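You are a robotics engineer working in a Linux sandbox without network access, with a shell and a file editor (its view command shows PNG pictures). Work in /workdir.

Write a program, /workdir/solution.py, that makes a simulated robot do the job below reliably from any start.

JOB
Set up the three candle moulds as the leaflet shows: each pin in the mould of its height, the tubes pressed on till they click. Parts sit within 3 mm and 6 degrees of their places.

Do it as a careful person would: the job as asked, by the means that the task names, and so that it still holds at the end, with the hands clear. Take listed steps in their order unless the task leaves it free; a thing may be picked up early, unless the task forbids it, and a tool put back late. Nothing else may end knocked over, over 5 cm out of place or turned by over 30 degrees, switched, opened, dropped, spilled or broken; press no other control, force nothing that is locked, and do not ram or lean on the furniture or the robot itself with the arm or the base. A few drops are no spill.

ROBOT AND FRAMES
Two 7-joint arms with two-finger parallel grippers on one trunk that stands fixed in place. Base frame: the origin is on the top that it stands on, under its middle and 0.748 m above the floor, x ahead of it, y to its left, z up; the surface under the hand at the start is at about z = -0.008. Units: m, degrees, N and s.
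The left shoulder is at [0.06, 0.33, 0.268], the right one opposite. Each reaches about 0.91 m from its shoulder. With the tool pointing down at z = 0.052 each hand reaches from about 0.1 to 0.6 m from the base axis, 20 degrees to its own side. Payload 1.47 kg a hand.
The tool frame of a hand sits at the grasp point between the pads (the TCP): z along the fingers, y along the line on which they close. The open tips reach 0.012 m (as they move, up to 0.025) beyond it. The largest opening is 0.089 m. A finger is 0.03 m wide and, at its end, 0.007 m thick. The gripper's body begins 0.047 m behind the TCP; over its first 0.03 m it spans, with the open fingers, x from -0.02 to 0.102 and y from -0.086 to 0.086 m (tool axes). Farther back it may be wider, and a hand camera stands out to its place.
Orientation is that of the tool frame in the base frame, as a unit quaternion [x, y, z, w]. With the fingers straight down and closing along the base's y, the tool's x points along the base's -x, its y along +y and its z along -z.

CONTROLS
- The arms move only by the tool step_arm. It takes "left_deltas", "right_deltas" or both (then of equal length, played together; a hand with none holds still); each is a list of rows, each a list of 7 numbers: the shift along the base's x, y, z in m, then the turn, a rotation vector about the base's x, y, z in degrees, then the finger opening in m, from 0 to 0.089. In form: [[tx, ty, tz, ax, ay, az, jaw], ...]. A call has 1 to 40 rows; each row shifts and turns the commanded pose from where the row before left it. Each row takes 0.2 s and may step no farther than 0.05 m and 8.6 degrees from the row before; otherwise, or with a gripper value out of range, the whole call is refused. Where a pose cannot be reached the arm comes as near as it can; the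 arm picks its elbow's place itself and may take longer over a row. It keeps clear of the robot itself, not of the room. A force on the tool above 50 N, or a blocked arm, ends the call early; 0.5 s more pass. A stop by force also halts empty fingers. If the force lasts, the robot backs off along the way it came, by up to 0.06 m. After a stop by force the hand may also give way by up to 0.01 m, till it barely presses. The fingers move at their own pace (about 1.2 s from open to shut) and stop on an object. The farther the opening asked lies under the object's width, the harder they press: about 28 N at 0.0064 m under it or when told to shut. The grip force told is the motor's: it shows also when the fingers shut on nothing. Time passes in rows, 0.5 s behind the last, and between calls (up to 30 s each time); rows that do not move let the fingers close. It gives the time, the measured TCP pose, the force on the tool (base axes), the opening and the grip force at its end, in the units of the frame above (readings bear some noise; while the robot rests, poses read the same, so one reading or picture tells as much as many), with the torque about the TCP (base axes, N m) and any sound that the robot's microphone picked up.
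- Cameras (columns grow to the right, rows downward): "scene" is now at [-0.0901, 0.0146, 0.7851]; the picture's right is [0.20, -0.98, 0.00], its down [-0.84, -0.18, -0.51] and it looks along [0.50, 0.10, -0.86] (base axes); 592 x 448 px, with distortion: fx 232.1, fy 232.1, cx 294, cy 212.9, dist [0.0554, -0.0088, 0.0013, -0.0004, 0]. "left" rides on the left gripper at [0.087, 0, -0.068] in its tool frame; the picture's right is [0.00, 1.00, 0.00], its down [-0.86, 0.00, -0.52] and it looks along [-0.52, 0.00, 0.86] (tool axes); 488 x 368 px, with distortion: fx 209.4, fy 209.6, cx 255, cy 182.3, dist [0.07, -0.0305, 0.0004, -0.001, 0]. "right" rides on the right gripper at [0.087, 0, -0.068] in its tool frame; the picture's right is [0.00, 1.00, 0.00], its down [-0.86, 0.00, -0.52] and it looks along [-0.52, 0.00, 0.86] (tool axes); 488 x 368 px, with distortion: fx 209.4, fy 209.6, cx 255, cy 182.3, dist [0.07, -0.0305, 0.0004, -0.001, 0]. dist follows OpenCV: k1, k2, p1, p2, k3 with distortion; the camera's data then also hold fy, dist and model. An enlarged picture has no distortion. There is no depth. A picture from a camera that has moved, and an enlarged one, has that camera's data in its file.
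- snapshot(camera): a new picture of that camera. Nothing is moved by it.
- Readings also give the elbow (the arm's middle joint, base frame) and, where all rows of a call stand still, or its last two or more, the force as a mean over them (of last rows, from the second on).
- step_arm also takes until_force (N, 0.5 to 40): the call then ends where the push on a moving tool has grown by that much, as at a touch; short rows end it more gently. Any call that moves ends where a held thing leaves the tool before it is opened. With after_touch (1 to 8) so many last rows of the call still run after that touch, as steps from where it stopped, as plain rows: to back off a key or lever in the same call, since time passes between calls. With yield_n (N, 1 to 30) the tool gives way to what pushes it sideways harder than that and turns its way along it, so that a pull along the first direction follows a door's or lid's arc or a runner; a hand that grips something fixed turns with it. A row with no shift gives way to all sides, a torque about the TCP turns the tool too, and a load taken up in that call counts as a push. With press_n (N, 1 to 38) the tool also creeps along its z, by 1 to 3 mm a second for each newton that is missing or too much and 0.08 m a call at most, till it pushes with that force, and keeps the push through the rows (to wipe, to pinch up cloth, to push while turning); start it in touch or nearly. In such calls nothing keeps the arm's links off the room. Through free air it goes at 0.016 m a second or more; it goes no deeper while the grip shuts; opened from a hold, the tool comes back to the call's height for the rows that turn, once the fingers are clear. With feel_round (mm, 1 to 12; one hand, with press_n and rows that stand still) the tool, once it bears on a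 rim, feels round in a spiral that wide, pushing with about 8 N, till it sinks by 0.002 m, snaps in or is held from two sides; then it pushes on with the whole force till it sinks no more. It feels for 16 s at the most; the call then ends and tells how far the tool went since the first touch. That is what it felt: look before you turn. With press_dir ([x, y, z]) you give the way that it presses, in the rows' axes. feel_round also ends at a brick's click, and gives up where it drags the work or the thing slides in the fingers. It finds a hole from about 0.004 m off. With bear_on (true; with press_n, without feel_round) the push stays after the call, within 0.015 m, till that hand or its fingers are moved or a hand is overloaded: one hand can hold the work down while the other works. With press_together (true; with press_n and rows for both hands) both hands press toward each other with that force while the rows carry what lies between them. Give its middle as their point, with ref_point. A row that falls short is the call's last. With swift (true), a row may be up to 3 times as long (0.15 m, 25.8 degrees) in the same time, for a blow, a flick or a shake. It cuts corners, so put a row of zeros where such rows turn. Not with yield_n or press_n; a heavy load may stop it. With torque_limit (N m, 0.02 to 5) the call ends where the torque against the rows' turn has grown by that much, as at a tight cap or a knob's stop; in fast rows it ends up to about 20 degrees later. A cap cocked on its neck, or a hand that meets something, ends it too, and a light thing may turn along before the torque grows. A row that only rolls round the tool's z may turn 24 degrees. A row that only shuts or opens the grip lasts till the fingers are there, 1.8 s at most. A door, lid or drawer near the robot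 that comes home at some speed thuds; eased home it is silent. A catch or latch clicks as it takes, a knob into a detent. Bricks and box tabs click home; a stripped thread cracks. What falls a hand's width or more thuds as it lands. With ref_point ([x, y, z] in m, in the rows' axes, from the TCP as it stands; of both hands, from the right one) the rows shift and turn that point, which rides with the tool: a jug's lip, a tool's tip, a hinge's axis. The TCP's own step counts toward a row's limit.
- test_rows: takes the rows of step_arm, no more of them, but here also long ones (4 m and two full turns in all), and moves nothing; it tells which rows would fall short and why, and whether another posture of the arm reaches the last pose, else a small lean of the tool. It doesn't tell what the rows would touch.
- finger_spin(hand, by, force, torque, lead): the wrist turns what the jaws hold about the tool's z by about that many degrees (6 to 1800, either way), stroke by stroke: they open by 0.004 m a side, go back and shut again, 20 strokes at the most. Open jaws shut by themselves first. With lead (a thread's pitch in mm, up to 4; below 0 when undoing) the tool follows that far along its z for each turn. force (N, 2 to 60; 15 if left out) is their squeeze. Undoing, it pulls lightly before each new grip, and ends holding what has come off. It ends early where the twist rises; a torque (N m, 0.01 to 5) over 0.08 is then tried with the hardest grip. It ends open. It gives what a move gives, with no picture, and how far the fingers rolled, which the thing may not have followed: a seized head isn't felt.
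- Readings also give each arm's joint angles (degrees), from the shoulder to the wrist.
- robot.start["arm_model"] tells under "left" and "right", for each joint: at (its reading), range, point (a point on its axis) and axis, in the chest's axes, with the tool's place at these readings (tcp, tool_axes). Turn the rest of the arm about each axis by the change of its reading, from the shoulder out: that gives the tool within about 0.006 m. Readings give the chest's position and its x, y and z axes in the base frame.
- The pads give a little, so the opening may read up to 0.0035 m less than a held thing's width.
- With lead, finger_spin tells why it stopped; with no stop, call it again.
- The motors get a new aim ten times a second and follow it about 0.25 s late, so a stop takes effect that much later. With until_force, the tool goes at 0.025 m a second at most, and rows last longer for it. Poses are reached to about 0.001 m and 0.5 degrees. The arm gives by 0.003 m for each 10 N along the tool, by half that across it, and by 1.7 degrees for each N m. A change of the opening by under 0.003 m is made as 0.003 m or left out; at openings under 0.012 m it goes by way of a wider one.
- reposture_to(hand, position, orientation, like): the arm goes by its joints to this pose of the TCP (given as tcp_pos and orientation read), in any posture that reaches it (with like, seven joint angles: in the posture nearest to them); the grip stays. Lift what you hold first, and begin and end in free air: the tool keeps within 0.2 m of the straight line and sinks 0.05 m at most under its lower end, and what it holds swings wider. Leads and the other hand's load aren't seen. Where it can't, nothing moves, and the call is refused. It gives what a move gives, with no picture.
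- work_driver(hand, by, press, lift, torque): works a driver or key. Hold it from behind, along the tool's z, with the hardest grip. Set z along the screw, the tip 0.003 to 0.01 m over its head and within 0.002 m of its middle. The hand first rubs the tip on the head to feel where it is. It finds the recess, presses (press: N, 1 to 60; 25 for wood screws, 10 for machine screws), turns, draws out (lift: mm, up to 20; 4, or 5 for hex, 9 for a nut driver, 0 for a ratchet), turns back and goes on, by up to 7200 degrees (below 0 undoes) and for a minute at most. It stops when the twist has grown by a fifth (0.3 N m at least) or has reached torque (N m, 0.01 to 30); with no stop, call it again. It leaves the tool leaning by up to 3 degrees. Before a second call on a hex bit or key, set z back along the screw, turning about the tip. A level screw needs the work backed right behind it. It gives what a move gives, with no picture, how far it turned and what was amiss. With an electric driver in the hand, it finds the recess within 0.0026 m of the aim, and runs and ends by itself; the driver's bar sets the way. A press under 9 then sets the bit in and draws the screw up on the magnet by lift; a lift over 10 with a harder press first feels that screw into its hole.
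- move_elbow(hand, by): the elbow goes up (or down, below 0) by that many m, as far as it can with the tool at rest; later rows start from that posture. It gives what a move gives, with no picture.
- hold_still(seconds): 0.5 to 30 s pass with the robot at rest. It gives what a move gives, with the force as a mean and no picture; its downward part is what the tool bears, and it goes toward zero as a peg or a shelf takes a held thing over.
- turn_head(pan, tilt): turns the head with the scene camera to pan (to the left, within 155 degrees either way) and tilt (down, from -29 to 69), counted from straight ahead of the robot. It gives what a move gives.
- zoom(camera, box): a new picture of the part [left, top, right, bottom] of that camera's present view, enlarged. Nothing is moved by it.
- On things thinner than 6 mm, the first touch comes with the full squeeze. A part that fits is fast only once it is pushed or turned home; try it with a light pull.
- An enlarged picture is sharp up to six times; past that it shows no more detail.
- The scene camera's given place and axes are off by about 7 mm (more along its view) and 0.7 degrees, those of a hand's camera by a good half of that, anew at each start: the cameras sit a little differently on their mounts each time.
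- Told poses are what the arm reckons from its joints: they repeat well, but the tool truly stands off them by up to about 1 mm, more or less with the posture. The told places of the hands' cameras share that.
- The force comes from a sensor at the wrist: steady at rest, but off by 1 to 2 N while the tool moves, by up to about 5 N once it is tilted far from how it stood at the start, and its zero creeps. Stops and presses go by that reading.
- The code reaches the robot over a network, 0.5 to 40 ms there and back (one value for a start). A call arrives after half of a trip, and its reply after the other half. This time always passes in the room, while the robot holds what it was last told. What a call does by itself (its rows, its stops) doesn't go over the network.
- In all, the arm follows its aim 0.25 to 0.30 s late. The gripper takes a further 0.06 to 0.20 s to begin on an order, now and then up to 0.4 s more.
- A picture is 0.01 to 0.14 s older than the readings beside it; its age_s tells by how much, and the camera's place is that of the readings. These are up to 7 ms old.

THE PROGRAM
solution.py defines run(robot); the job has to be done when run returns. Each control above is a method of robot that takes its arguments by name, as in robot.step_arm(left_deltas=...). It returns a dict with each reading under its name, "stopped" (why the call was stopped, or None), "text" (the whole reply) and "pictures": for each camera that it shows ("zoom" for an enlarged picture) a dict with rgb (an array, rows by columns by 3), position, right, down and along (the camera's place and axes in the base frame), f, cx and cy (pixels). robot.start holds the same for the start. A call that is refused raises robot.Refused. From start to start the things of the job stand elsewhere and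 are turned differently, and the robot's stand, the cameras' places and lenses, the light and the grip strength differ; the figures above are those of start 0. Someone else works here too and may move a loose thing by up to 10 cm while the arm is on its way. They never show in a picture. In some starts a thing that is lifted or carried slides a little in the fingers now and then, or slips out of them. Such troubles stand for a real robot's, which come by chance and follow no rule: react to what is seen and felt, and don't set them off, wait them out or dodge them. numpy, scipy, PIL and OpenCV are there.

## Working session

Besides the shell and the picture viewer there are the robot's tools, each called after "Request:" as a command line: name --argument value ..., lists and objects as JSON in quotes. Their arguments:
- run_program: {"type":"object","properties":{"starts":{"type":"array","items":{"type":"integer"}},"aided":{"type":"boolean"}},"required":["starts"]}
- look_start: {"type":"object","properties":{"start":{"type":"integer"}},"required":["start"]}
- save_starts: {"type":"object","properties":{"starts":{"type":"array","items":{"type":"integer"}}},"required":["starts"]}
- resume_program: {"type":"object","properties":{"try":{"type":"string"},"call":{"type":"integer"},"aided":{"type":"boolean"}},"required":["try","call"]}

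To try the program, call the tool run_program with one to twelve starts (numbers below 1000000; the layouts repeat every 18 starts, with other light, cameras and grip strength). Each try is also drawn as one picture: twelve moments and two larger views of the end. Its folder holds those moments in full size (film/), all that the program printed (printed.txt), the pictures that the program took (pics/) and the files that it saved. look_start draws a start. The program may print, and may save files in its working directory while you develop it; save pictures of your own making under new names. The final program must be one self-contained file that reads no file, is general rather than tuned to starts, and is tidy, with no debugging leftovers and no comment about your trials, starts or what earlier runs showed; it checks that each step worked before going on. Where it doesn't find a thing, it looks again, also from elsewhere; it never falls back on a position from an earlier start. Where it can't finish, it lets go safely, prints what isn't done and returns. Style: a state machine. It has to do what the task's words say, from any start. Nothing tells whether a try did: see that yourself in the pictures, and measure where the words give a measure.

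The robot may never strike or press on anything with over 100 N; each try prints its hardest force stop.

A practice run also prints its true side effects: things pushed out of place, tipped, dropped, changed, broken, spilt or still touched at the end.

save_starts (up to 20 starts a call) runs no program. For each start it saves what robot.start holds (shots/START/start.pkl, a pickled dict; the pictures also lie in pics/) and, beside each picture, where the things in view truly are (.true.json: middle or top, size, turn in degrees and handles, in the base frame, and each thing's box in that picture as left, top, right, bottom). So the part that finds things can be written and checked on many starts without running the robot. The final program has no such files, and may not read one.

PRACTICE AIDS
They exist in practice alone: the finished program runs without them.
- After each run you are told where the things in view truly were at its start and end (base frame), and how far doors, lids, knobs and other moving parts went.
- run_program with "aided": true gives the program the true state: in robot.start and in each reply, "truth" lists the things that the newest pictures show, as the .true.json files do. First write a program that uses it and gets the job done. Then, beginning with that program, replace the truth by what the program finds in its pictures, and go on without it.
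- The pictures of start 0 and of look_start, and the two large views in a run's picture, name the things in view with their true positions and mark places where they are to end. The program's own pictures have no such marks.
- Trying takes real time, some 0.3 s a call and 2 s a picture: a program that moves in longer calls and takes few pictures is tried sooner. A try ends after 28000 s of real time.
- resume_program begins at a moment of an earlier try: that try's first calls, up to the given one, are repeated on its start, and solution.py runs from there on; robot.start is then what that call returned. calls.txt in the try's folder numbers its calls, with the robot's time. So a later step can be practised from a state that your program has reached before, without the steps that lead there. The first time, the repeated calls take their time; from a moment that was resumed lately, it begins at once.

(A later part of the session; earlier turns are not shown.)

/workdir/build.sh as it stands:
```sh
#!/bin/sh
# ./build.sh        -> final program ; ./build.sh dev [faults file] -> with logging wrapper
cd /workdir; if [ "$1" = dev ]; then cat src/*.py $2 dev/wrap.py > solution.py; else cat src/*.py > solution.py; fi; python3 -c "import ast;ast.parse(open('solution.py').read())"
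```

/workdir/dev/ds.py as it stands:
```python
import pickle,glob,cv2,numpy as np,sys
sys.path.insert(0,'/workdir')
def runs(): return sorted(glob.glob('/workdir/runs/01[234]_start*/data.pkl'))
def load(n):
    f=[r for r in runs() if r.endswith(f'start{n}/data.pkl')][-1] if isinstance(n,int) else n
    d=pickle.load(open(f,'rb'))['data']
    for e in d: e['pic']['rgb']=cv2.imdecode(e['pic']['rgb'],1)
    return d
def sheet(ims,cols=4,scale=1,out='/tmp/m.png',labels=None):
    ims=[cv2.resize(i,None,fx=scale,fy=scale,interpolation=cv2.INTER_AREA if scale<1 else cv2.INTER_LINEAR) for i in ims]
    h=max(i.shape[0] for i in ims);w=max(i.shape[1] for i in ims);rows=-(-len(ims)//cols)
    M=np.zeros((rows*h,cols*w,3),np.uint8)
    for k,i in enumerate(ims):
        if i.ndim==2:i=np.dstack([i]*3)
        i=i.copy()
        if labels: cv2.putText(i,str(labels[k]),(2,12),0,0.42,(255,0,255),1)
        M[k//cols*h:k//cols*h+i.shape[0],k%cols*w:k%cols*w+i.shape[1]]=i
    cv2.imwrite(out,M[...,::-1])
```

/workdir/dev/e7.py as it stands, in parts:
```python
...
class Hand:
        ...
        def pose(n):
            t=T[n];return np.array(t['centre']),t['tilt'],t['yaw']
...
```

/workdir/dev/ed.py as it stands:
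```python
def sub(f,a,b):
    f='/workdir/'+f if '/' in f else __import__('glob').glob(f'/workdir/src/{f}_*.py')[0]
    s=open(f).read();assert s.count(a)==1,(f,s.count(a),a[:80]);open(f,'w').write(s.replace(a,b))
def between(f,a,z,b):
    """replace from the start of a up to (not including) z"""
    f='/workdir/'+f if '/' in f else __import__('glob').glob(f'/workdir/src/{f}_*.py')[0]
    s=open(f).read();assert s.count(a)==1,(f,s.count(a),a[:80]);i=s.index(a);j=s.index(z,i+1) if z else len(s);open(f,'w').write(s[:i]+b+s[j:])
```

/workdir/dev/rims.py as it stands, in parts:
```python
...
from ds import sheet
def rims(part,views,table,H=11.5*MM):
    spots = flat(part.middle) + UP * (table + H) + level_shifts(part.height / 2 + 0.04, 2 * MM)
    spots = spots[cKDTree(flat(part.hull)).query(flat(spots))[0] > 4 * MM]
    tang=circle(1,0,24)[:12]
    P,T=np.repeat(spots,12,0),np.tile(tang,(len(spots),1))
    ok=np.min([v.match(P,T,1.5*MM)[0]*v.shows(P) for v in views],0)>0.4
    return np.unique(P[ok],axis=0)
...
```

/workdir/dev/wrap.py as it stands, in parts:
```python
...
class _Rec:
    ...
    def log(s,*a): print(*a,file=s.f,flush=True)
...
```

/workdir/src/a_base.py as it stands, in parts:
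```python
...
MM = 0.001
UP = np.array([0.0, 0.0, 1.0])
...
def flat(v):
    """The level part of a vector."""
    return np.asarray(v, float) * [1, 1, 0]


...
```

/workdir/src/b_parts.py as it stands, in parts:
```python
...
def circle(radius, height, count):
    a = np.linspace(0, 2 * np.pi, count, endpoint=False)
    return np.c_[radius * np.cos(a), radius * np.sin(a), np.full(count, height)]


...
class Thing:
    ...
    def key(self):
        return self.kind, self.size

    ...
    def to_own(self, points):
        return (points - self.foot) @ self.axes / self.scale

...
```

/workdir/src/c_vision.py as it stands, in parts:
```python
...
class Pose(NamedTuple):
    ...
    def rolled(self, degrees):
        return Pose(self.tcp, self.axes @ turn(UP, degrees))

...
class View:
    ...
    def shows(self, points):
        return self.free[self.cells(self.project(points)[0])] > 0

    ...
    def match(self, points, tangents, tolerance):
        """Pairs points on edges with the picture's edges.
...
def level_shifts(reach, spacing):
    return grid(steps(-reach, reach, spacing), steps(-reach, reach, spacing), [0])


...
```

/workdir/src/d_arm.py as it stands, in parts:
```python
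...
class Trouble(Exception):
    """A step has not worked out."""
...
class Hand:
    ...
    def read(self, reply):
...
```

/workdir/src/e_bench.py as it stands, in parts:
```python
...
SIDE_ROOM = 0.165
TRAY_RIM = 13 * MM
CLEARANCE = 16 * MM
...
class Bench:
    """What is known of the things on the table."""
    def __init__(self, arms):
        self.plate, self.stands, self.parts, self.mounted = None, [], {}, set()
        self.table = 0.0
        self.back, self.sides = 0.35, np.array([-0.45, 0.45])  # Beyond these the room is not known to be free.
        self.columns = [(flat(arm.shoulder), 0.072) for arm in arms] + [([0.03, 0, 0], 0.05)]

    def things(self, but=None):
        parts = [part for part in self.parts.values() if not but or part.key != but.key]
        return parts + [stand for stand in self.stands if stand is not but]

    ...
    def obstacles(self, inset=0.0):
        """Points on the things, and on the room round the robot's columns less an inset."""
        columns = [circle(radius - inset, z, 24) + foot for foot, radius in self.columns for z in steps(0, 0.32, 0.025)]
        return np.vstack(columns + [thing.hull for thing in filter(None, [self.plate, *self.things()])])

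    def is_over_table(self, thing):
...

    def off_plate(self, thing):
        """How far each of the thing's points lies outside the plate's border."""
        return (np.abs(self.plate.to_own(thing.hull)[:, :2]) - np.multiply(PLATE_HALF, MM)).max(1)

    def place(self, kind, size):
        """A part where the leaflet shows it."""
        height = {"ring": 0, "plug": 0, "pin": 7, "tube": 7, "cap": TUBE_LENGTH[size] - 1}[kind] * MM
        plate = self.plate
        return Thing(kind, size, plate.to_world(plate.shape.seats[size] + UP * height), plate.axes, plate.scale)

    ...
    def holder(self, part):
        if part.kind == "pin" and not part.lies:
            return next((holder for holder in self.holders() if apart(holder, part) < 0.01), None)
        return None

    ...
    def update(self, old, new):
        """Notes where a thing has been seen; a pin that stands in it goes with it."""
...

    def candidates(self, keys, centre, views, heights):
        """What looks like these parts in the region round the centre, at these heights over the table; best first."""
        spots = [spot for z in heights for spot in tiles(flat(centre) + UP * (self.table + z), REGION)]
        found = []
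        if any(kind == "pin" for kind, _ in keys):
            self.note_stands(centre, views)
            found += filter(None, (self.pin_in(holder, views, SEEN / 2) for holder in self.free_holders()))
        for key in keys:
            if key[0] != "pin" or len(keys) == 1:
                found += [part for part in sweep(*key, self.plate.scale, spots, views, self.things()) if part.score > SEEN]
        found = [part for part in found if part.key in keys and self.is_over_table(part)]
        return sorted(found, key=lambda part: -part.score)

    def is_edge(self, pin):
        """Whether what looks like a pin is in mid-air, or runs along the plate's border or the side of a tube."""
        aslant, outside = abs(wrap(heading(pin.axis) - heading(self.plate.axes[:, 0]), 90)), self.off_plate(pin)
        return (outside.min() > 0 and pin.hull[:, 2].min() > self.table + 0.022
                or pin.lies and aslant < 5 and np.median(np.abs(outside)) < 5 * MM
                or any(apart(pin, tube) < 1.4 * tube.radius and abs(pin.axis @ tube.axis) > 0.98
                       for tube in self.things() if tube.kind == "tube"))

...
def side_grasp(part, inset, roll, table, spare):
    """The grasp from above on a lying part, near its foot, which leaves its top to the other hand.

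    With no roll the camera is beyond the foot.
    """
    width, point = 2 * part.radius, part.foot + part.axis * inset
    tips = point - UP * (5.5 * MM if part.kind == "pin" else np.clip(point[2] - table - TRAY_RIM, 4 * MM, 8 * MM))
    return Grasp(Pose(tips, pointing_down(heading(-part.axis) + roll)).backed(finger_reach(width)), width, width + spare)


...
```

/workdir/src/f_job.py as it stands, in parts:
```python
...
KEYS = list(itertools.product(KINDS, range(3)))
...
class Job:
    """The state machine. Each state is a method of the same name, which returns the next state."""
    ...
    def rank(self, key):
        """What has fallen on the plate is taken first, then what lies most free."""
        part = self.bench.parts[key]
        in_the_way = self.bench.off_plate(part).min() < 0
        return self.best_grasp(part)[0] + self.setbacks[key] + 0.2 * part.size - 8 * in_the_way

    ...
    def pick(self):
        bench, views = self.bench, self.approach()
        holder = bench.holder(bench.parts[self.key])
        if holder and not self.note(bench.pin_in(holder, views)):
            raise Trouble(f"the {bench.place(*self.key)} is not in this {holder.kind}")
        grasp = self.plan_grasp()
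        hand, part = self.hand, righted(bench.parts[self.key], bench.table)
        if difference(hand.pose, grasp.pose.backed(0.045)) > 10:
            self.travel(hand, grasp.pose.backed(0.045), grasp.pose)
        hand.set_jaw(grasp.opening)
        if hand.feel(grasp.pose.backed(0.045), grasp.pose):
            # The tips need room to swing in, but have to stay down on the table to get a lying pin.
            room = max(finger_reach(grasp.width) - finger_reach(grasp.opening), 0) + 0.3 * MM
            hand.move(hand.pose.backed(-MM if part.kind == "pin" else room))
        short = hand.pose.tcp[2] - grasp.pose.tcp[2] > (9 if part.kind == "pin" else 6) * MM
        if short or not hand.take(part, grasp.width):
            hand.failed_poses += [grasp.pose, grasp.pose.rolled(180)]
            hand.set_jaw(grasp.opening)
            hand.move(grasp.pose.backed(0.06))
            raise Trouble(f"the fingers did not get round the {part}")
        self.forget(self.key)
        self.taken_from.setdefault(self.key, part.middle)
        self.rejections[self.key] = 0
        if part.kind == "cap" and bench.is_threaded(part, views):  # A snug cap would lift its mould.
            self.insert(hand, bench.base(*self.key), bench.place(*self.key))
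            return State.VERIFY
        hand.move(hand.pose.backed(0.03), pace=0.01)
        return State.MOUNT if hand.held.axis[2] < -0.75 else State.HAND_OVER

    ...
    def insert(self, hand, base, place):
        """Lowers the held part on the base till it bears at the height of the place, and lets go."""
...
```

View /tmp/m.png

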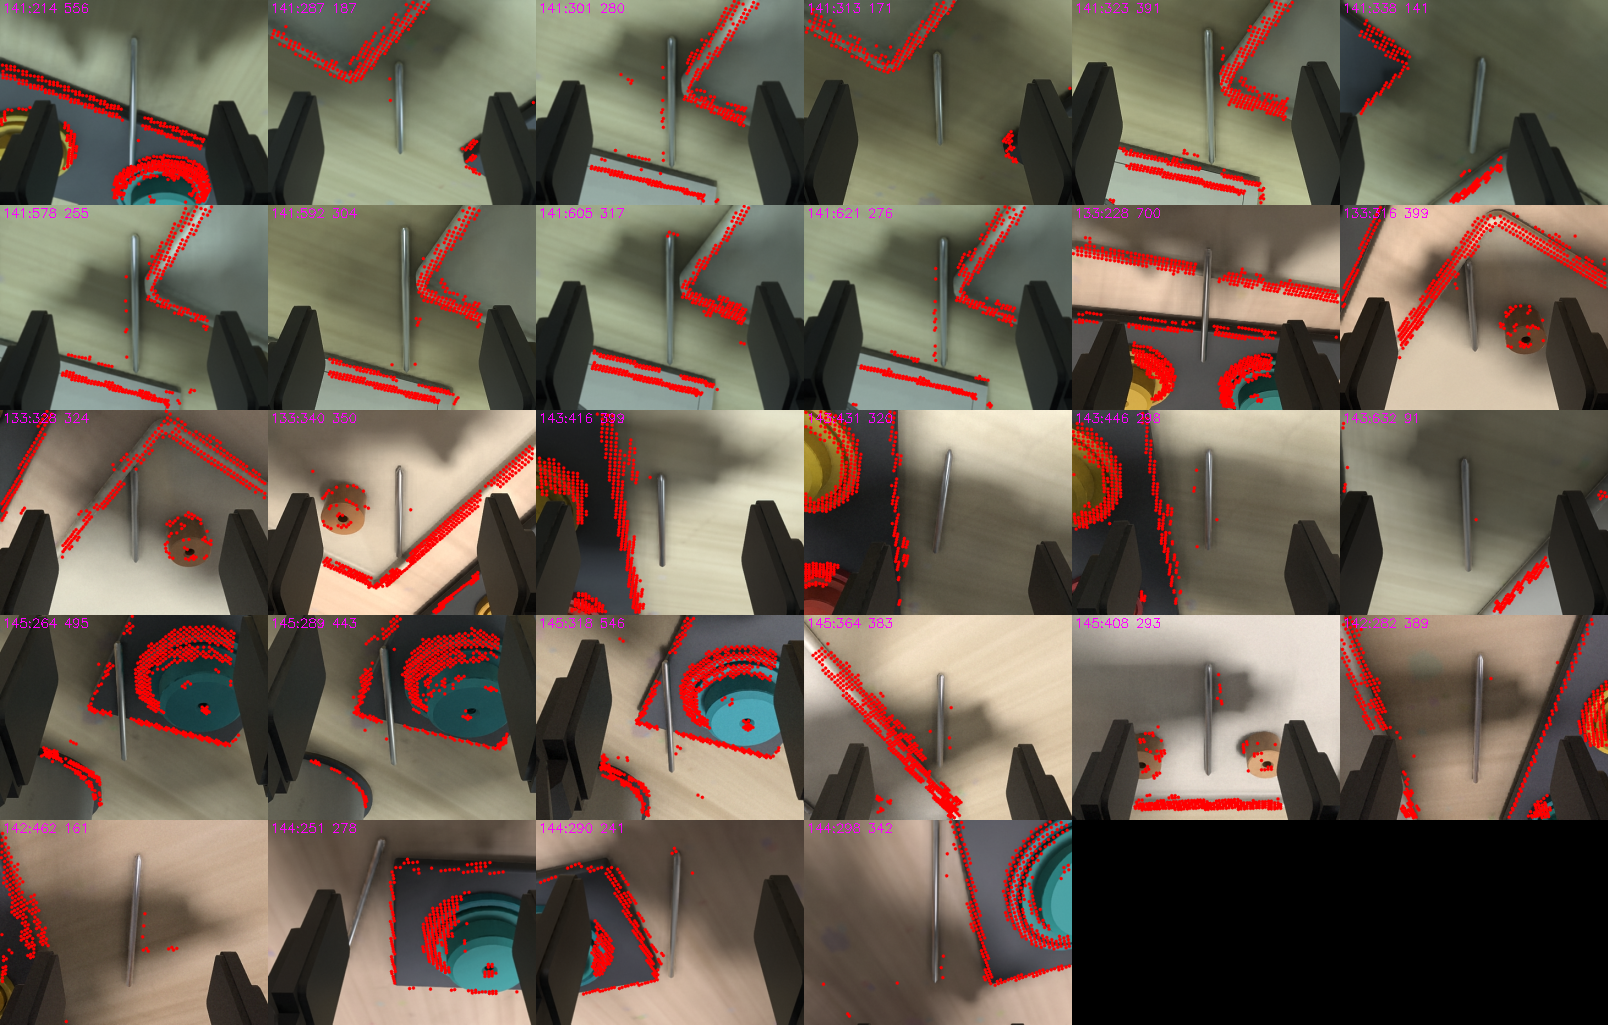

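```bash
cd /workdir && for k in plug pin tube cap; do echo $k $(cat runs/03[6-9]_*/log.txt runs/04*/log.txt | grep -c "did not get round the .* $k"); done; grep -n "did not get round the .* \(cap\|plug\|tube\)" runs/03[6-9]_*/log.txt runs/04*/log.txt | cut -c1-110; python - <<'E'
import re,glob,numpy as np
for f in sorted(glob.glob('/workdir/runs/04*/log.txt')+glob.glob('/workdir/runs/03[5-9]*/log.txt')):
    L=open(f).read().split('\n==')
    for i,b in enumerate(L):
        if not b.startswith(" PICK ('pin'"): continue
        s=re.findall(r'sight (\w+) pin \[([^\]]*)\] tilt ([\d.]+).*?err \[([^\]]*)\]',b)
        size=int(re.match(r" PICK \('pin', (\d)",b)[1])
        s=[x for x in s if x[0]==['small','medium','large'][size]]
        m=re.findall(r'#(\d+).*step\? \[([^\]]*)\].*w\s+([\d.]+)/\d+ *(\w*)',b)
        if not s or not m or float(s[-1][2])<45: continue
        p=np.array(s[-1][1].replace(',',' ').split(),float)-np.array(s[-1][3].replace(',',' ').split(),float);t=np.array(m[-1][1].replace(',',' ').split(),float)
        print(f[14:26],m[-1][0],size,'inset %.0f'%(([50,65,80][size]+18)/2-np.linalg.norm((p-t)[:2])),'w',m[-1][2],m[-1][3],'dz %.1f'%(t[2]-25-p[2]),'FAIL' if 'Setback' in b else 'ok', 'next FAIL' if i+1<len(L) and 'Setback' in L[i+1] else '')
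E
sed -n '/^def shape_of/,/^class/p' src/b_parts.py
```

```text
plug 2
pin 45
tube 2
cap 9
runs/036_start97/log.txt:429:PRINT Setback in PICK: the fingers did not get round the large tube.
runs/037_start106/log.txt:849:PRINT Setback in PICK: the fingers did not get round the small cap.
runs/037_start106/log.txt:920:PRINT Setback in PICK: the fingers did not get round the small cap.
runs/037_start99/log.txt:1163:PRINT Setback in PICK: the fingers did not get round the medium cap.
runs/037_start99/log.txt:1186:PRINT Setback in PICK: the fingers did not get round the large cap.
runs/037_start99/log.txt:1208:PRINT Setback in PICK: the fingers did not get round the medium cap.
runs/037_start99/log.txt:1265:PRINT Setback in PICK: the fingers did not get round the large cap.
runs/037_start99/log.txt:1290:PRINT Setback in PICK: the fingers did not get round the medium cap.
runs/037_start99/log.txt:1313:PRINT Setback in PICK: the fingers did not get round the large cap.
runs/038_start113/log.txt:147:PRINT Setback in PICK: the fingers did not get round the medium plug.
runs/040_start122/log.txt:232:PRINT Setback in PICK: the fingers did not get round the large plug.
runs/040_start122/log.txt:1795:PRINT Setback in PICK: the fingers did not get round the large cap.
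runs/045_start133/log.txt:1735:PRINT Setback in PICK: the fingers did not get round the large tube.
037_start104 312 0 inset 24 w 22.0  dz -7.6 ok 
037_start104 409 1 inset 39 w 22.0 TOUCH dz -1.9 ok 
037_start106 260 1 inset 29 w 21.9 TOUCH dz -1.7 ok 
037_start119 282 1 inset 30 w 22.0 TOUCH dz -1.3 ok 
037_start119 326 2 inset 4 w 13.1 TOUCH dz 5.7 FAIL 
037_start119 342 2 inset 6 w 12.8 TOUCH dz 5.1 FAIL 
037_start119 353 2 inset 37 w 13.1 TOUCH dz 12.4 FAIL 
037_start119 366 2 inset 8 w 12.8 TOUCH dz 5.2 FAIL 
037_start119 377 2 inset 4 w 13.1 TOUCH dz 5.8 FAIL 
037_start119 388 2 inset 38 w 12.8 TOUCH dz 11.6 FAIL 
037_start119 400 2 inset 17 w 12.8 TOUCH dz 12.0 FAIL 
037_start99/ 301 1 inset 40 w 22.1 TOUCH dz -1.7 ok 
037_start99/ 341 2 inset 43 w 22.1 TOUCH dz -1.7 ok 
037_start99/ 380 0 inset 7 w 12.7 TOUCH dz 4.1 FAIL 
037_start99/ 390 0 inset 16 w 13.3 TOUCH dz 7.1 FAIL 
037_start99/ 404 0 inset 6 w 12.7 TOUCH dz 4.0 FAIL 
037_start99/ 415 0 inset 25 w 12.7 TOUCH dz 4.2 FAIL 
037_start99/ 426 0 inset 26 w 12.7 TOUCH dz 3.9 FAIL 
037_start99/ 436 0 inset 7 w 13.3 TOUCH dz 8.1 FAIL 
037_start99/ 446 0 inset 15 w 12.7 TOUCH dz 4.2 FAIL 
039_start120 231 0 inset -2 w 22.0  dz 12.5 FAIL 
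039_start120 250 0 inset 25 w 22.0  dz -8.2 FAIL 
039_start120 268 0 inset -1 w 22.0  dz 10.0 ok 
039_start120 403 0 inset -3 w 12.3 TOUCH dz -2.4 ok 
039_start121 210 1 inset -3 w 21.5  dz 12.9 ok 
039_start121 274 2 inset 42 w 21.8 TOUCH dz 12.4 FAIL 
039_start121 285 2 inset 42 w 21.5 TOUCH dz 10.6 FAIL 
039_start121 296 2 inset 42 w 21.8 TOUCH dz 12.2 FAIL 
039_start121 307 2 inset 42 w 21.5 TOUCH dz 10.4 FAIL 
039_start121 318 2 inset 46 w 21.8 TOUCH dz 8.8 FAIL 
039_start121 329 2 inset 48 w 21.5 TOUCH dz 9.4 FAIL 
039_start121 340 2 inset 43 w 21.8 TOUCH dz 12.5 FAIL 
039_start122 267 0 inset -4 w 12.7 TOUCH dz -1.3 ok 
039_start122 348 1 inset 31 w 21.9 TOUCH dz -2.2 ok 
039_start123 210 0 inset 17 w 22.1 TOUCH dz -9.7 ok 
039_start123 285 1 inset 20 w 21.6 TOUCH dz -8.9 ok 
039_start123 394 2 inset -6 w 12.7  dz -0.5 FAIL 
039_start123 409 2 inset -6 w 12.7  dz -2.9 FAIL 
039_start123 451 2 inset 5 w 12.7 TOUCH dz 12.7 FAIL 
039_start123 506 2 inset -3 w 12.5  dz -2.0 ok 
039_start124 217 1 inset -1 w 21.6 TOUCH dz -0.9 ok 
039_start124 536 0 inset 1 w 22.0 TOUCH dz -1.6 FAIL 
039_start124 558 0 inset -4 w 22.0 TOUCH dz -0.9 ok next FAIL
039_start124 594 0 inset -1 w 21.2 TOUCH dz -1.0 ok 
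039_start125 298 1 inset 29 w 21.9 TOUCH dz -1.3 ok 
040_start121 410 2 inset 2 w 21.5  dz -0.5 FAIL 
040_start121 424 2 inset -6 w 21.8 TOUCH dz -1.3 ok 
040_start121 492 1 inset -6 w 21.8 TOUCH dz -1.9 FAIL 
040_start121 509 1 inset -5 w 21.8 TOUCH dz -2.1 ok 
040_start126 202 0 inset -3 w 21.6  dz -6.9 ok 
040_start126 421 1 inset 40 w 22.1  dz -4.8 ok 
040_start126 525 2 inset 32 w 22.1  dz -8.9 ok 
040_start127 198 1 inset -4 w 13.2  dz -6.7 ok 
040_start128 303 0 inset 26 w 22.0  dz -9.2 ok 
040_start128 406 2 inset 20 w 22.0 TOUCH dz -8.3 ok 
040_start128 449 1 inset -2 w 22.0 TOUCH dz -1.2 ok 
044_start101 197 0 inset 17 w 22.1 TOUCH dz -7.6 ok 
045_start133 349 2 inset -3 w 22.0  dz -0.5 ok 
045_start136 221 1 inset -7 w 22.1 TOUCH dz -2.4 ok 
045_start139 246 1 inset -5 w 21.8 TOUCH dz -1.8 ok 
045_start140 196 0 inset -5 w 22.4 TOUCH dz -1.3 ok 
045_start140 303 1 inset 40 w 22.0 TOUCH dz -2.0 FAIL 
045_start140 315 1 inset 41 w 22.0 TOUCH dz -1.9 FAIL 
045_start140 353 1 inset -3 w 22.0 TOUCH dz -1.7 FAIL 
045_start140 370 1 inset -3 w 22.0 TOUCH dz -2.1 ok 
046_start133 230 1 inset 26 w 22.0 TOUCH dz -2.0 ok 
046_start133 318 0 inset 4 w 22.0 TOUCH dz 5.1 FAIL 
046_start133 330 0 inset 5 w 22.0 TOUCH dz 3.8 FAIL 
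046_start133 342 0 inset -4 w 22.0 TOUCH dz -1.8 ok 
046_start141 216 1 inset 17 w 22.1 TOUCH dz -9.5 ok 
046_start141 289 0 inset -5 w 21.8 TOUCH dz 9.4 FAIL 
046_start141 303 2 inset -4 w 21.8 TOUCH dz 9.1 FAIL 
046_start141 315 0 inset -4 w 22.1 TOUCH dz 9.4 FAIL 
046_start141 325 2 inset 5 w 22.1 TOUCH dz 9.1 FAIL 
046_start141 341 0 inset -7 w 21.8 TOUCH dz -1.5 ok 
046_start141 580 2 inset 26 w 22.1 TOUCH dz 9.4 FAIL 
046_start141 594 2 inset 26 w 22.1 TOUCH dz 9.0 FAIL 
046_start141 613 2 inset -5 w 22.1 TOUCH dz 9.2 FAIL 
046_start141 623 2 inset 14 w 22.1 TOUCH dz 9.0 FAIL 
046_start142 288 2 inset 10 w 12.9 TOUCH dz -2.4 ok next FAIL
046_start142 469 2 inset -1 w 21.8 TOUCH dz -2.1 ok 
046_start143 418 0 inset -5 w 13.6  dz -1.7 FAIL 
046_start143 436 0 inset -6 w 12.7  dz -0.7 FAIL 
046_start143 451 0 inset 25 w 12.7 TOUCH dz -1.7 ok 
046_start143 634 1 inset -7 w 22.0 TOUCH dz -1.6 ok 
046_start144 292 2 inset -2 w 22.1  dz 2.8 FAIL 
046_start144 300 2 inset -2 w 22.1 TOUCH dz -1.1 ok 
046_start145 271 2 inset -2 w 12.3 TOUCH dz 3.3 FAIL 
046_start145 292 2 inset -5 w 22.0 TOUCH dz 4.1 FAIL 
046_start145 321 2 inset -7 w 12.8 TOUCH dz -2.1 ok 
046_start145 366 0 inset 24 w 22.0 TOUCH dz -2.2 ok 
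046_start145 410 1 inset 18 w 22.0 TOUCH dz -2.2 ok 
def shape_of(kind, size):
    r, tall = TUBE_RADIUS[size], TUBE_LENGTH[size]
    if kind == "plug":
        return Shape(size, [(0, r + 2.7, 0, 7), (0, r - 2.5, 7, 18.4), (0, r - 5.2, 18.4, 21.4)],
                     [(r + 2.7, 1), (r + 2.7, 6.8), (r - 2.5, 8), (r - 2.5, 18.3), (r - 5.2, 21.4), (3.7, 21.4)])
    if kind == "pin":
        return Shape(MIRROR, [(0, 2, 0, tall + 16)], [(1.2, 0), (1.2, tall + 16)])
    if kind == "tube":
        return Shape(GREY, [(r - 2, r, 0, tall)], [(r, 0.5), (r - 2, 0), (r, tall - 0.5), (r - 2, tall)])
    if kind == "cap":
        return Shape(size, [(r + 0.7, r + 3.7, 0, 8), (r - 2.3, r + 3.7, 8, 12), (2.4, 7.4, 8, 14)],
                     [(r + 3.7, 0.2), (r + 0.7, 0), (r + 3.7, 11.7), (r - 2.3, 12), (r - 2.3, 8),
                      (7.4, 13.8), (7.4, 8), (2.4, 14)],
                     [((x * 7, y, 12), (x * (r - 2), y, 12)) for x in (-1, 1) for y in (-3, 3)])
    if kind == "stand":
        return Shape(BROWN, [(0, 11, 0, 16)], [(11, 0), (11, 16)])
    if kind == "ring":
        return Shape(size, [(r + 3.5, r + 8, 0, 4.3), (r + 5.5, r + 8, 4.3, 6)],
                     [(r + 8, 0.4), (r + 8, 5.6), (r + 3.5, 4.3), (r + 3.5, 0)])
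    return PlateShape()


class Thing:
```

```bash
cd /workdir && python - <<'E'
import sys;sys.path.insert(0,'dev')
from ed import *
sub('e','TRAY_RIM = 13 * MM','TRAY_RIM = 11.5 * MM')
sub('e','''np.clip(point[2] - table - TRAY_RIM, 4 * MM, 8 * MM))''','''np.clip(over_rim - 1.5 * MM, 4 * MM, 8 * MM))''')
sub('e','''    width, point = 2 * part.radius, part.foot + part.axis * inset
''','''    width, point = 2 * part.radius, part.foot + part.axis * inset
    over_rim = point[2] - table - TRAY_RIM
''')
sub('e','''        self.table = 0.0
''','''        self.table, self.rims = 0.0, np.zeros((0, 3))
''')
sub('e','''        return np.vstack(columns + [thing.hull for thing in filter(None, [self.plate, *self.things()])])
''','''        return np.vstack([*columns, self.rims, *(thing.hull for thing in filter(None, [self.plate, *self.things()]))])
''')
sub('e','''    def candidates(self, keys''','''    def note_rims(self, part, views):
        """Notes the edges beside a part that all the views show at the height of a tray's rim."""
        spots = flat(part.middle) + UP * (self.table + TRAY_RIM) + level_shifts(part.height / 2 + 0.04, 2 * MM)
        spots = spots[cKDTree(flat(part.hull)).query(flat(spots))[0] > 4 * MM]
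        met = [[view.match(spots, way, 1.5 * MM)[0] * view.shows(spots) for view in views] for way in circle(1, 0, 24)[:12]]
        spots = spots[np.min(met, 1).max(0) > 0.55]
        self.rims = spots[(np.linalg.norm(spots - spots[:, None], axis=2) < 4.5 * MM).sum(1) > 5]

    def candidates(self, keys''')
sub('f','''            raise Trouble(f"the {bench.place(*self.key)} is not in this {holder.kind}")
''','''            raise Trouble(f"the {bench.place(*self.key)} is not in this {holder.kind}")
        if self.key[0] == "pin" and not holder:
            bench.note_rims(bench.parts[self.key], views)
''')
sub('f','''            hand.failed_poses += [grasp.pose, grasp.pose.rolled(180)]
''','''            for either in self.hands:
                either.failed_poses += [grasp.pose, grasp.pose.rolled(180)]
''')
E
python - <<'E'
import re
s=open('/workdir/dev/rims.py').read()
a=s.index('def rims');b=s.index('P=[];Ls')
s=s[:a]+'''def rims(part,views,table):
    B=Bench([]);B.table=table;B.note_rims(part,views);return B.rims
'''+s[b:]
open('/workdir/dev/rims.py','w').write(s)
E
cd /workdir; python dev/lint.py; python dev/rims.py pin 046_start141 046_start133 037_start99 037_start119 039_start121 | tr '\n' ';' | cut -c1-300
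```

```text
attrs never read set()
unknown attrs set()
long lines [] total 1959
046_start141 [212, 214] -1.6 360;046_start141 [285, 287] -1.6 120;046_start141 [299, 301] -1.6 189;046_start141 [311, 313] -1.6 119;046_start141 [321, 323] -1.6 275;046_start141 [336, 338] -1.6 84;046_start141 [576, 578] -1.6 164;046_start141 [590, 592] -1.6 219;046_start141 [600, 605] -1.6 253;046_
```

View /tmp/m.png

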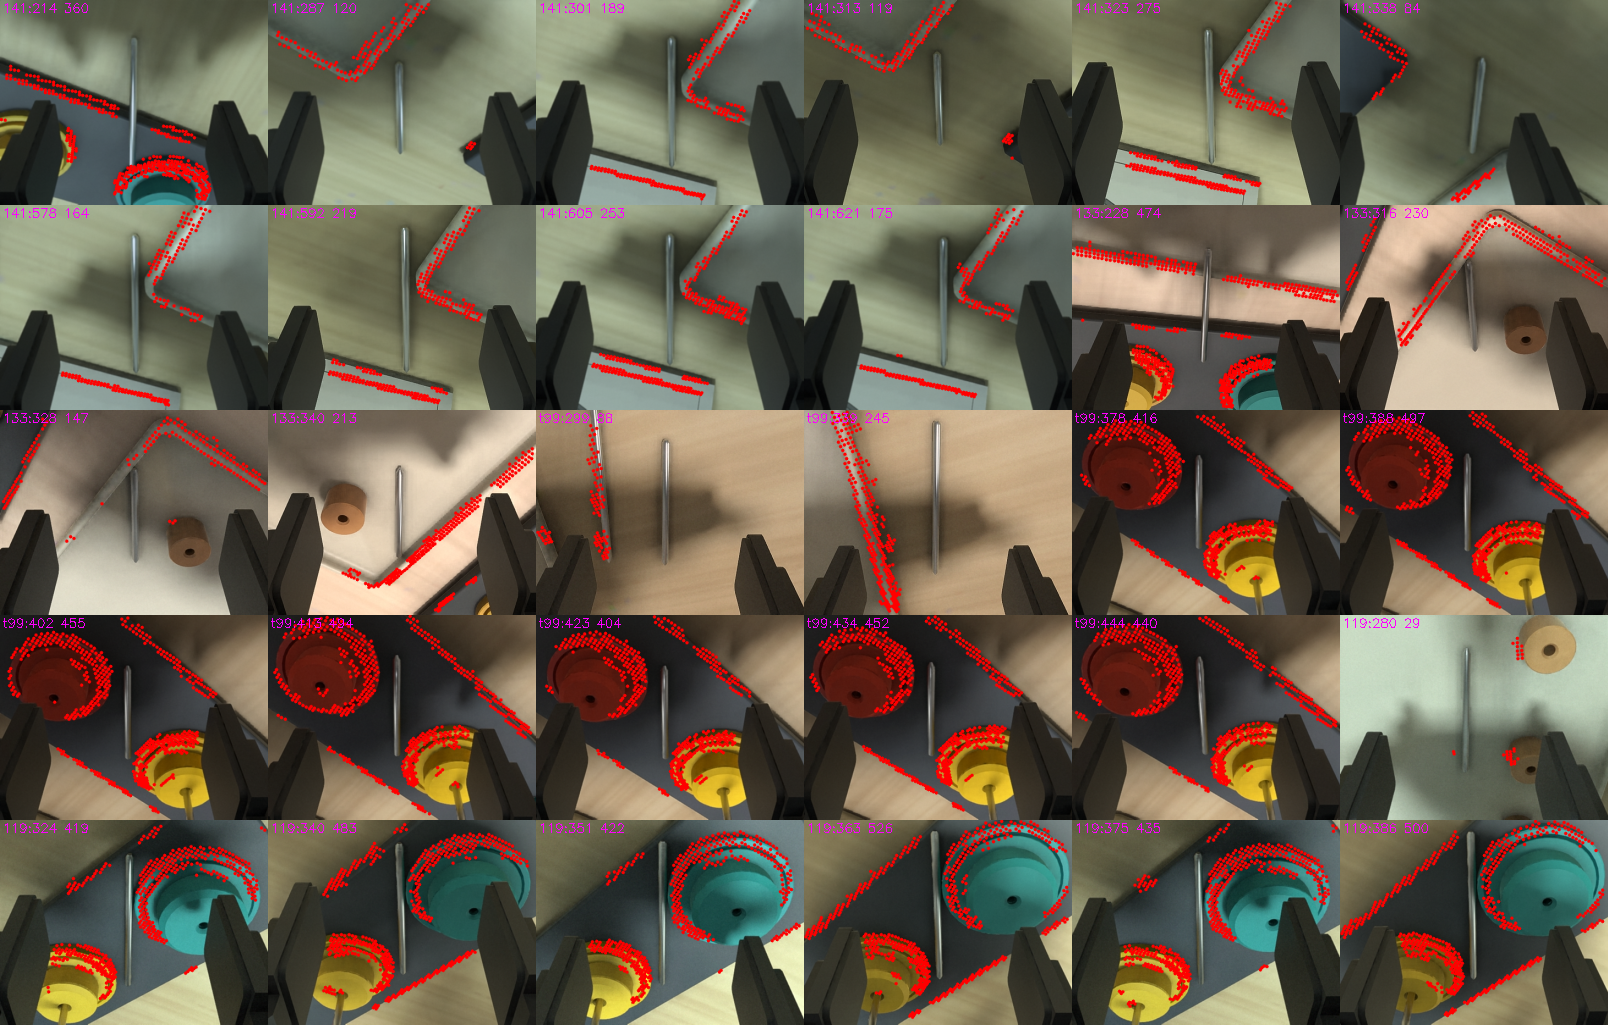

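```bash
cd /workdir && python - <<'E'
import sys;sys.path.insert(0,'dev')
from ed import *
sub('e','''    def off_plate(self, thing):
        """How far each of the thing's points lies outside the plate's border."""
        return (np.abs(self.plate.to_own(thing.hull)[:, :2])''','''    def off_plate(self, points):
        """How far each of the points lies outside the plate's border."""
        return (np.abs(self.plate.to_own(points)[:, :2])''')
sub('e','self.off_plate(pin)','self.off_plate(pin.hull)')
sub('f','self.bench.off_plate(part)','self.bench.off_plate(part.hull)')
sub('e','''spots = spots[cKDTree(flat(part.hull)).query(flat(spots))[0] > 4 * MM]''','''spots = spots[np.minimum(cKDTree(flat(part.hull)).query(flat(spots))[0], self.off_plate(spots)) > 4 * MM]''')
sub('e','np.min(met, 1).max(0) > 0.55','np.min(met, 1).max(0) > 0.5')
E
python dev/lint.py; ./build.sh dev; grep -n "reposture\|step_arm" runs/046_start141/calls.txt | awk '$0 ~ /62[0-9]\.[0-9]/' | cut -c1-120 | head; cat dev/wrap.py | head -90
```

```text
attrs never read set()
unknown attrs set()
long lines [] total 1959
295:295 622.7 s step_arm
296:296 623.5 s step_arm
297:297 624.5 s step_arm
298:298 626.0 s step_arm
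299:299 628.8 s reposture_to
621:621 1620.1 s reposture_to
623:623 1623.4 s reposture_to


# ======================= development wrapper (never part of the final program)
import pickle as _pk, traceback as _tb, time as _time
np.set_printoptions(precision=1, suppress=True, linewidth=200)
_NAME={'plug':'%s mould plug','tube':'%s mould tube','cap':'%s centring cap','pin':'%s wick pin'}
def _name(k,i): return _NAME[k]%(('short','medium','long') if k=='pin' else SIZES)[i] if k in _NAME else 'mould plate' if k=='plate' else ''
_FAULTS=globals().get('FAULTS')
def R_M(s): return s.state=='MOUNT' and s.job.key[0]=='cap'
class _Rec:
    def __init__(s,robot):
        s.r=robot;s.start=robot.start;s.Refused=robot.Refused;s.f=open('log.txt','w');s.calls=[];s.T={};s.t=0;s.n=0;s.job=None;s.state='';s.quiet=False;s.note(robot.start)
    def log(s,*a): print(*a,file=s.f,flush=True)
    def note(s,r):
        t=r.get('truth')
        if t: s.T.update({x['name']:dict(x,n=s.n) for x in (t['things'] if isinstance(t,dict) else t)})
    def pack(s,r):
        r=dict(r);r['pictures']={c:dict(p,rgb=cv2.imencode('.png',p['rgb'])[1]) for c,p in r.get('pictures',{}).items()};return r
    def err(s,t):
        if t is None: return 'None'
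        x=s.T.get(_name(*t.key));o=f'{t} {t.middle/MM} tilt {angle(t.axis,UP):.1f} sc {t.score:.2f}'
        if x and x['n']>=s.n-1:
            o+=f" err {(t.middle-x['centre'])/MM} ttilt {x['tilt']}"
            if t.kind=='cap': o+=f" spinerr {wrap(heading(t.axes[:,0])-x['yaw'],180):.1f}"
        return o
    def __getattr__(s,m):
        def call(**k):
            s.n+=1
            try: r=(_FAULTS and _FAULTS(s,m,k)) or getattr(s.r,m)(**k)
            except s.Refused as e:
                s.calls.append((m,k,str(e)));s.log(f'  #{s.n} REFUSED',m,np.round(k.get('position',0),3).tolist(),np.round(k.get('like',0)),e);raise
            s.calls.append((m,k,s.pack(r) if m=='zoom' else {a:b for a,b in r.items() if a!='pictures'}));s.note(r);s.t=r.get('time_s',s.t)
            h=k.get('hand') or k.get('camera') or ('left' if 'left_deltas' in k else 'right' if 'right_deltas' in k else s.job.hand.side)
            known=('tcp_pos','orientation','wrist_force','moment','grip_width','gripper_force','joint angles','elbow','chest','head pan','pictures','text','truth','time_s','stopped','joints allow','mean force','stops so','of its own')
            x={a:b for a,b in r.items() if not any(q in a for q in known)} or ''
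            if m=='zoom': s.log(f'  #{s.n} zoom',h[0],x)
            else: s.log(f"  #{s.n} {s.t}",h[0],m[:4]+'?'*('until_force' in k),np.array(r[h+'_tcp_pos'])/MM,'yaw %.0f'%heading(Rotation.from_quat(r[h+'_orientation']).as_matrix()[:,0]),np.round(r[h+'_joint angles']).astype(int) if m[0]=='r' else '','F',r[h+'_wrist_force'],r[h+'_moment'] if R_M(s) else '','w %.1f/%.0f'%(r[h+'_grip_width']/MM,r[h+'_gripper_force']),'TOUCH' if 'changed by as' in (r['stopped'] or '') else (r['stopped'] or '')[11:85],x)
            return r
        return call
def run(robot):
    R=_Rec(robot)
    def hook(owner,name,after=None,before=None):
        f=owner[name] if isinstance(owner,dict) else getattr(owner,name)
        f=getattr(f,'orig',f)
        def g(*a,**k):
            if before: before(*a,**k)
            r=f(*a,**k)
            if after: after(r,*a,**k)
            return r
        g.orig=f
        if isinstance(owner,dict): owner[name]=g
        else: setattr(owner,name,g)
    def enter(j,n): R.state=n;n!='CHOOSE' and R.log('==',n,j.key,'t',R.t,'cpu %.0f'%_time.process_time())
    for st in State:
        if st is not State.DONE: hook(Job,st.name.lower(),before=lambda j,n=st.name:enter(j,n))
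    hook(Bench,'sight',lambda r,b,t,*a,**k:R.quiet or R.log('    sight',R.err(r) if r else f'{t} NOT SEEN','moved',(r.middle-t.middle)/MM if r else ''))
    hook(globals(),'sight_load',lambda r,h,v:R.log('    load',R.err(h.load),'in tool',h.held.foot/MM,np.degrees(h.held.axis[:2])))
    hook(globals(),'standing_pin',lambda r,*a:(r.score>.12 or R.state=='MOUNT') and R.log('    pin',R.err(r)))
    hook(Bench,'candidates',lambda r,b,keys,*a:[R.log('    cand',R.err(p),'new' if b.is_new(p) else '') for k in keys for p in [q for q in r if q.key==k][:1 if len(keys)>1 else 5]])
    hook(Bench,'study',lambda r,b,t,v:(setattr(R,'quiet',False),R.log('    study',R.err(r))),before=lambda *a:setattr(R,'quiet',True))
    hook(Bench,'move_plate',lambda r,b,p:R.log('    plate',R.err(p),'yaw %.1f scale %.3f table %.1f'%(heading(p.axes[:,0]),p.scale,b.table/MM),[(x['size'][0]/.28,x['foot_top_z'],x['yaw']) for n,x in R.T.items() if n=='mould plate']))
    hook(Job,'calibrate',lambda r,j,h:R.log('    mount error',h.mount_error[:3]/MM,np.degrees(h.mount_error[3:])))
    hook(Job,'best_grasp',lambda r,j,p:R.state=='PICK' and r[1] and R.log('    grasp cost %.2f spare %.0f'%(r[0],(r[2].opening-r[2].width)/MM)))
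    hook(Hand,'release',before=lambda h:R.log('    release %.1f high'%((h.load.foot[2]-R.job.bench.place(*h.held.key).foot[2])/MM)))
    globals()['print']=lambda *a,**k:(__import__('builtins').print(*a,**k) if k else (__import__('builtins').print(f'[{R.n}]',*a),R.log('PRINT',*a),(lambda e:e is None or isinstance(e,Trouble) or R.log('UNEXPECTED',_tb.format_exc()))(__import__('sys').exc_info()[1])))
    try:
        R.job=Job(R);R.job.run()
        if R.T:
            R.note(robot.snapshot(camera='scene'));p=R.T['mould plate'];s=p['size'][0]/.28;A=attitude(p['yaw']);out=[]
            for k,i in KEYS:
                x=R.T.get(_name(k,i))
                if x: out.append(f"{k}{i}{((np.array(x['centre'])-p['centre'])@A/MM-[(i-1)*92*s,0,0])[:2].round().astype(int)}z{(x['foot_top_z'][0]-p['foot_top_z'][0])/MM-s*(10+dict(plug=0,pin=7,tube=7,cap=TUBE_LENGTH[i]-1)[k]):.0f}t{x['tilt']}"+(f"y{wrap(x['yaw']-p['yaw'],180):.0f}" if k=='cap' else ''))
            R.log('END',*out)
    except Exception:
        R.log(_tb.format_exc());print('CRASH',_tb.format_exc()[-600:])
    finally:
        _pk.dump(dict(start=R.pack(robot.start),calls=R.calls),open('rec.pkl','wb'))
```

```bash
cd /workdir && cat > dev/x_resume.py <<'E'


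_survey=Job.survey
def _s(self):
    r=_survey(self);b=self.bench
    for key in DONE:
        b.parts[key]=b.place(*key);b.mounted.add(key)
    for key,p in LAST.items():
        b.parts.pop(key,None);self.last_seen[key]=np.array(p)
    KEYS[:]=[k for k in KEYS if k[0] in UPTO]
    return r
Job.survey=_s
DONE=[('plug',0),('plug',1),('plug',2),('pin',1)];LAST={('pin',0):[.25,.2,0],('pin',2):[.4,.2,0]};UPTO=('plug','pin')
E
./build.sh dev dev/x_resume.py
```

```text
(no output)
```

Request:
resume_program --try "046_start141" --call 298 --aided true

```text
start 141: the program ran to its end; ended at 626 s after 0 calls; force stops 0; side effects: none; picture: runs/047_start141/film.png
truly, at the start (base frame, m): mould plate middle [0.34, 0.112, 0.006], turned -16.0 degrees; small mould plug middle [0.423, 0.361, 0.013], turned -102.0 degrees; small centring cap middle [0.259, -0.279, 0.009], turned -96.0 degrees; medium mould plug middle [0.406, 0.284, 0.013], turned -102.0 degrees; medium wick pin middle [0.335, 0.452, 0.043], turned -102.0 degrees; medium centring cap middle [0.267, -0.199, 0.009], turned -96.0 degrees; large mould plug middle [0.44, 0.437, 0.013], turned -102.0 degrees; long wick pin middle [0.321, 0.381, 0.05], turned -102.0 degrees; large centring cap middle [0.276, -0.12, 0.009], turned -96.0 degrees; small mould tube middle [0.387, -0.268, 0.019], turned -5.0 degrees; medium mould tube middle [0.372, -0.13, 0.035], turned -96.0 degrees; large mould tube middle [0.363, -0.209, 0.042], turned -96.0 degrees; leaflet middle [0.609, 0.058, 0.131], turned -95.0 degrees; yellow t-shirt middle [0.558, -0.327, 0.032], its own corners (two of the hem, then the upper outer ends) [[0.458, -0.347, 0.001], [0.549, -0.361, -0.001], [0.617, -0.407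, 0.002], [0.535, -0.228, -0.001]], the middle of its top edge [0.656, -0.298, 0.009], 23% lying open; tube tray middle [0.315, -0.204, 0.003], turned -96.0 degrees
truly, at the end (base frame, m): mould plate middle [0.34, 0.112, 0.006], turned -16.0 degrees; small mould plug middle [0.251, 0.137, 0.019], turned -158.0 degrees; short wick pin middle [0.23, 0.241, 0.0], turned -64.0 degrees; small centring cap middle [0.259, -0.279, 0.009], turned -96.0 degrees; medium mould plug middle [0.34, 0.112, 0.02], turned -85.0 degrees; medium centring cap middle [0.267, -0.199, 0.009], turned -96.0 degrees; large mould plug middle [0.428, 0.087, 0.019], turned -47.0 degrees; long wick pin middle [0.479, 0.229, 0.0], turned -72.0 degrees; large centring cap middle [0.276, -0.12, 0.009], turned -96.0 degrees; small mould tube middle [0.387, -0.268, 0.019], turned -5.0 degrees; medium mould tube middle [0.372, -0.13, 0.035], turned -96.0 degrees; large mould tube middle [0.363, -0.209, 0.042], turned -96.0 degrees; plug tray middle [0.378, 0.371, 0.008], turned -102.0 degrees; leaflet middle [0.609, 0.058, 0.131], turned -95.0 degrees; yellow t-shirt middle [0.558, -0.327, 0.032], its own corners (two of the hem, then the upper outer ends) [[0.458, -0.347, 0.001], [0.549, -0.361, -0.001], [0.617, -0.407, 0.002], [0.535, -0.228, -0.001]], the middle of its top edge [0.656, -0.298, 0.009], 23% lying open
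[0] CRASH Traceback (most recent call last):
  File "solution.py", line 2039, in run
    R.job=Job(R);R.job.run()
          ~~~^^^
  File "solution.py", line 1328, in __init__
    self.hands = self.left, self.right = Hand(robot, "left"), Hand(robot, "right")
                                         ~~~~^^^^^^^^^^^^^^^
  File "solution.py", line 779, in __init__
    self.lens = robot.start["pictures"][side]
                ~~~~~~~~~~~~~~~~~~~~~~~^^^^^^
KeyError: 'left'
```

```bash
cd /workdir && cat dev/x_head.py | head -20
```

```text
def mk(robot,side='left',jaw=None):
    np.set_printoptions(precision=1,suppress=True,linewidth=200)
    robot.start.setdefault('pictures',{}).update(robot.snapshot(camera=side)['pictures'])
    h=Hand(robot,side);h.jaw=h.width if jaw is None else jaw;return h
def tr(robot,name,side='left'):
    t=robot.snapshot(camera=side)['truth'];t=t['things'] if isinstance(t,dict) else t
    return [(x['centre'],x['tilt'],x['yaw'],x['foot_top_z']) for x in t if name in x['name']]
def st(h): print('%.1f'%(h.pose.tcp[2]/MM),h.wrench[0],'%.2f'%h.wrench[1][2],h.stopped[20:80],end='; ')
```

```bash
cd /workdir && cat >> dev/x_resume.py <<'E'
_init=Job.__init__
def _i(self,robot):
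    for side in ('left','right'): robot.start.setdefault('pictures',{}).update(robot.snapshot(camera=side)['pictures'])
    _init(self,robot)
    for h in self.hands: h.jaw=h.width
Job.__init__=_i
E
./build.sh dev dev/x_resume.py
```

```text
(no output)
```

Request:
resume_program --try "046_start141" --call 298 --aided true

```text
start 141: the program ran to its end; ended at 626 s after 1 calls; force stops 0; side effects: none; picture: runs/048_start141/film.png
truly, at the start (base frame, m): mould plate middle [0.34, 0.112, 0.006], turned -16.0 degrees; small mould plug middle [0.423, 0.361, 0.013], turned -102.0 degrees; small centring cap middle [0.259, -0.279, 0.009], turned -96.0 degrees; medium mould plug middle [0.406, 0.284, 0.013], turned -102.0 degrees; medium wick pin middle [0.335, 0.452, 0.043], turned -102.0 degrees; medium centring cap middle [0.267, -0.199, 0.009], turned -96.0 degrees; large mould plug middle [0.44, 0.437, 0.013], turned -102.0 degrees; long wick pin middle [0.321, 0.381, 0.05], turned -102.0 degrees; large centring cap middle [0.276, -0.12, 0.009], turned -96.0 degrees; small mould tube middle [0.387, -0.268, 0.019], turned -5.0 degrees; medium mould tube middle [0.372, -0.13, 0.035], turned -96.0 degrees; large mould tube middle [0.363, -0.209, 0.042], turned -96.0 degrees; leaflet middle [0.609, 0.058, 0.131], turned -95.0 degrees; yellow t-shirt middle [0.558, -0.327, 0.032], its own corners (two of the hem, then the upper outer ends) [[0.458, -0.347, 0.001], [0.549, -0.361, -0.001], [0.617, -0.407, 0.002], [0.535, -0.228, -0.001]], the middle of its top edge [0.656, -0.298, 0.009], 23% lying open; tube tray middle [0.315, -0.204, 0.003], turned -96.0 degrees
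truly, at the end (base frame, m): mould plate middle [0.34, 0.112, 0.006], turned -16.0 degrees; small mould plug middle [0.251, 0.137, 0.019], turned -158.0 degrees; short wick pin middle [0.23, 0.241, 0.0], turned -64.0 degrees; small centring cap middle [0.259, -0.279, 0.009], turned -96.0 degrees; medium mould plug middle [0.34, 0.112, 0.02], turned -85.0 degrees; medium wick pin middle [0.337, 0.112, 0.057], turned 118.0 degrees; medium centring cap middle [0.267, -0.199, 0.009], turned -96.0 degrees; large mould plug middle [0.428, 0.087, 0.019], turned -47.0 degrees; long wick pin middle [0.479, 0.229, 0.0], turned -72.0 degrees; large centring cap middle [0.276, -0.12, 0.009], turned -96.0 degrees; small mould tube middle [0.387, -0.268, 0.019], turned -5.0 degrees; medium mould tube middle [0.372, -0.13, 0.035], turned -96.0 degrees; large mould tube middle [0.363, -0.209, 0.042], turned -96.0 degrees; plug tray middle [0.378, 0.371, 0.008], turned -102.0 degrees; leaflet middle [0.609, 0.058, 0.131], turned -95.0 degrees; yellow t-shirt middle [0.558, -0.327, 0.032], its own corners (two of the hem, then the upper outer ends) [[0.458, -0.347, 0.001], [0.549, -0.361, -0.001], [0.617, -0.407, 0.002], [0.535, -0.228, -0.001]], the middle of its top edge [0.656, -0.298, 0.009], 23% lying open
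[1] CRASH e "solution.py", line 2015, in call
    else: s.log(f"  #{s.n} {s.t}",h[0],m[:4]+'?'*('until_force' in k),np.array(r[h+'_tcp_pos'])/MM,'yaw %.0f'%heading(Rotation.from_quat(r[h+'_orientation']).as_matrix()[:,0]),np.round(r[h+'_joint angles']).astype(int) if m[0]=='r' else '','F',r[h+'_wrist_force'],r[h+'_moment'] if R_M(s) else '','w %.1f/%.0f'%(r[h+'_grip_width']/MM,r[h+'_gripper_force']),'TOUCH' if 'changed by as' in (r['stopped'] or '') else (r['stopped'] or '')[11:85],x)
                                                                               ~^^^^^^^^^^^^^^
KeyError: 'left_tcp_pos'
```

```bash
cd /workdir && sed -i 's/robot.snapshot/robot.r.snapshot/' dev/x_resume.py && ./build.sh dev dev/x_resume.py
```

```text
(no output)
```

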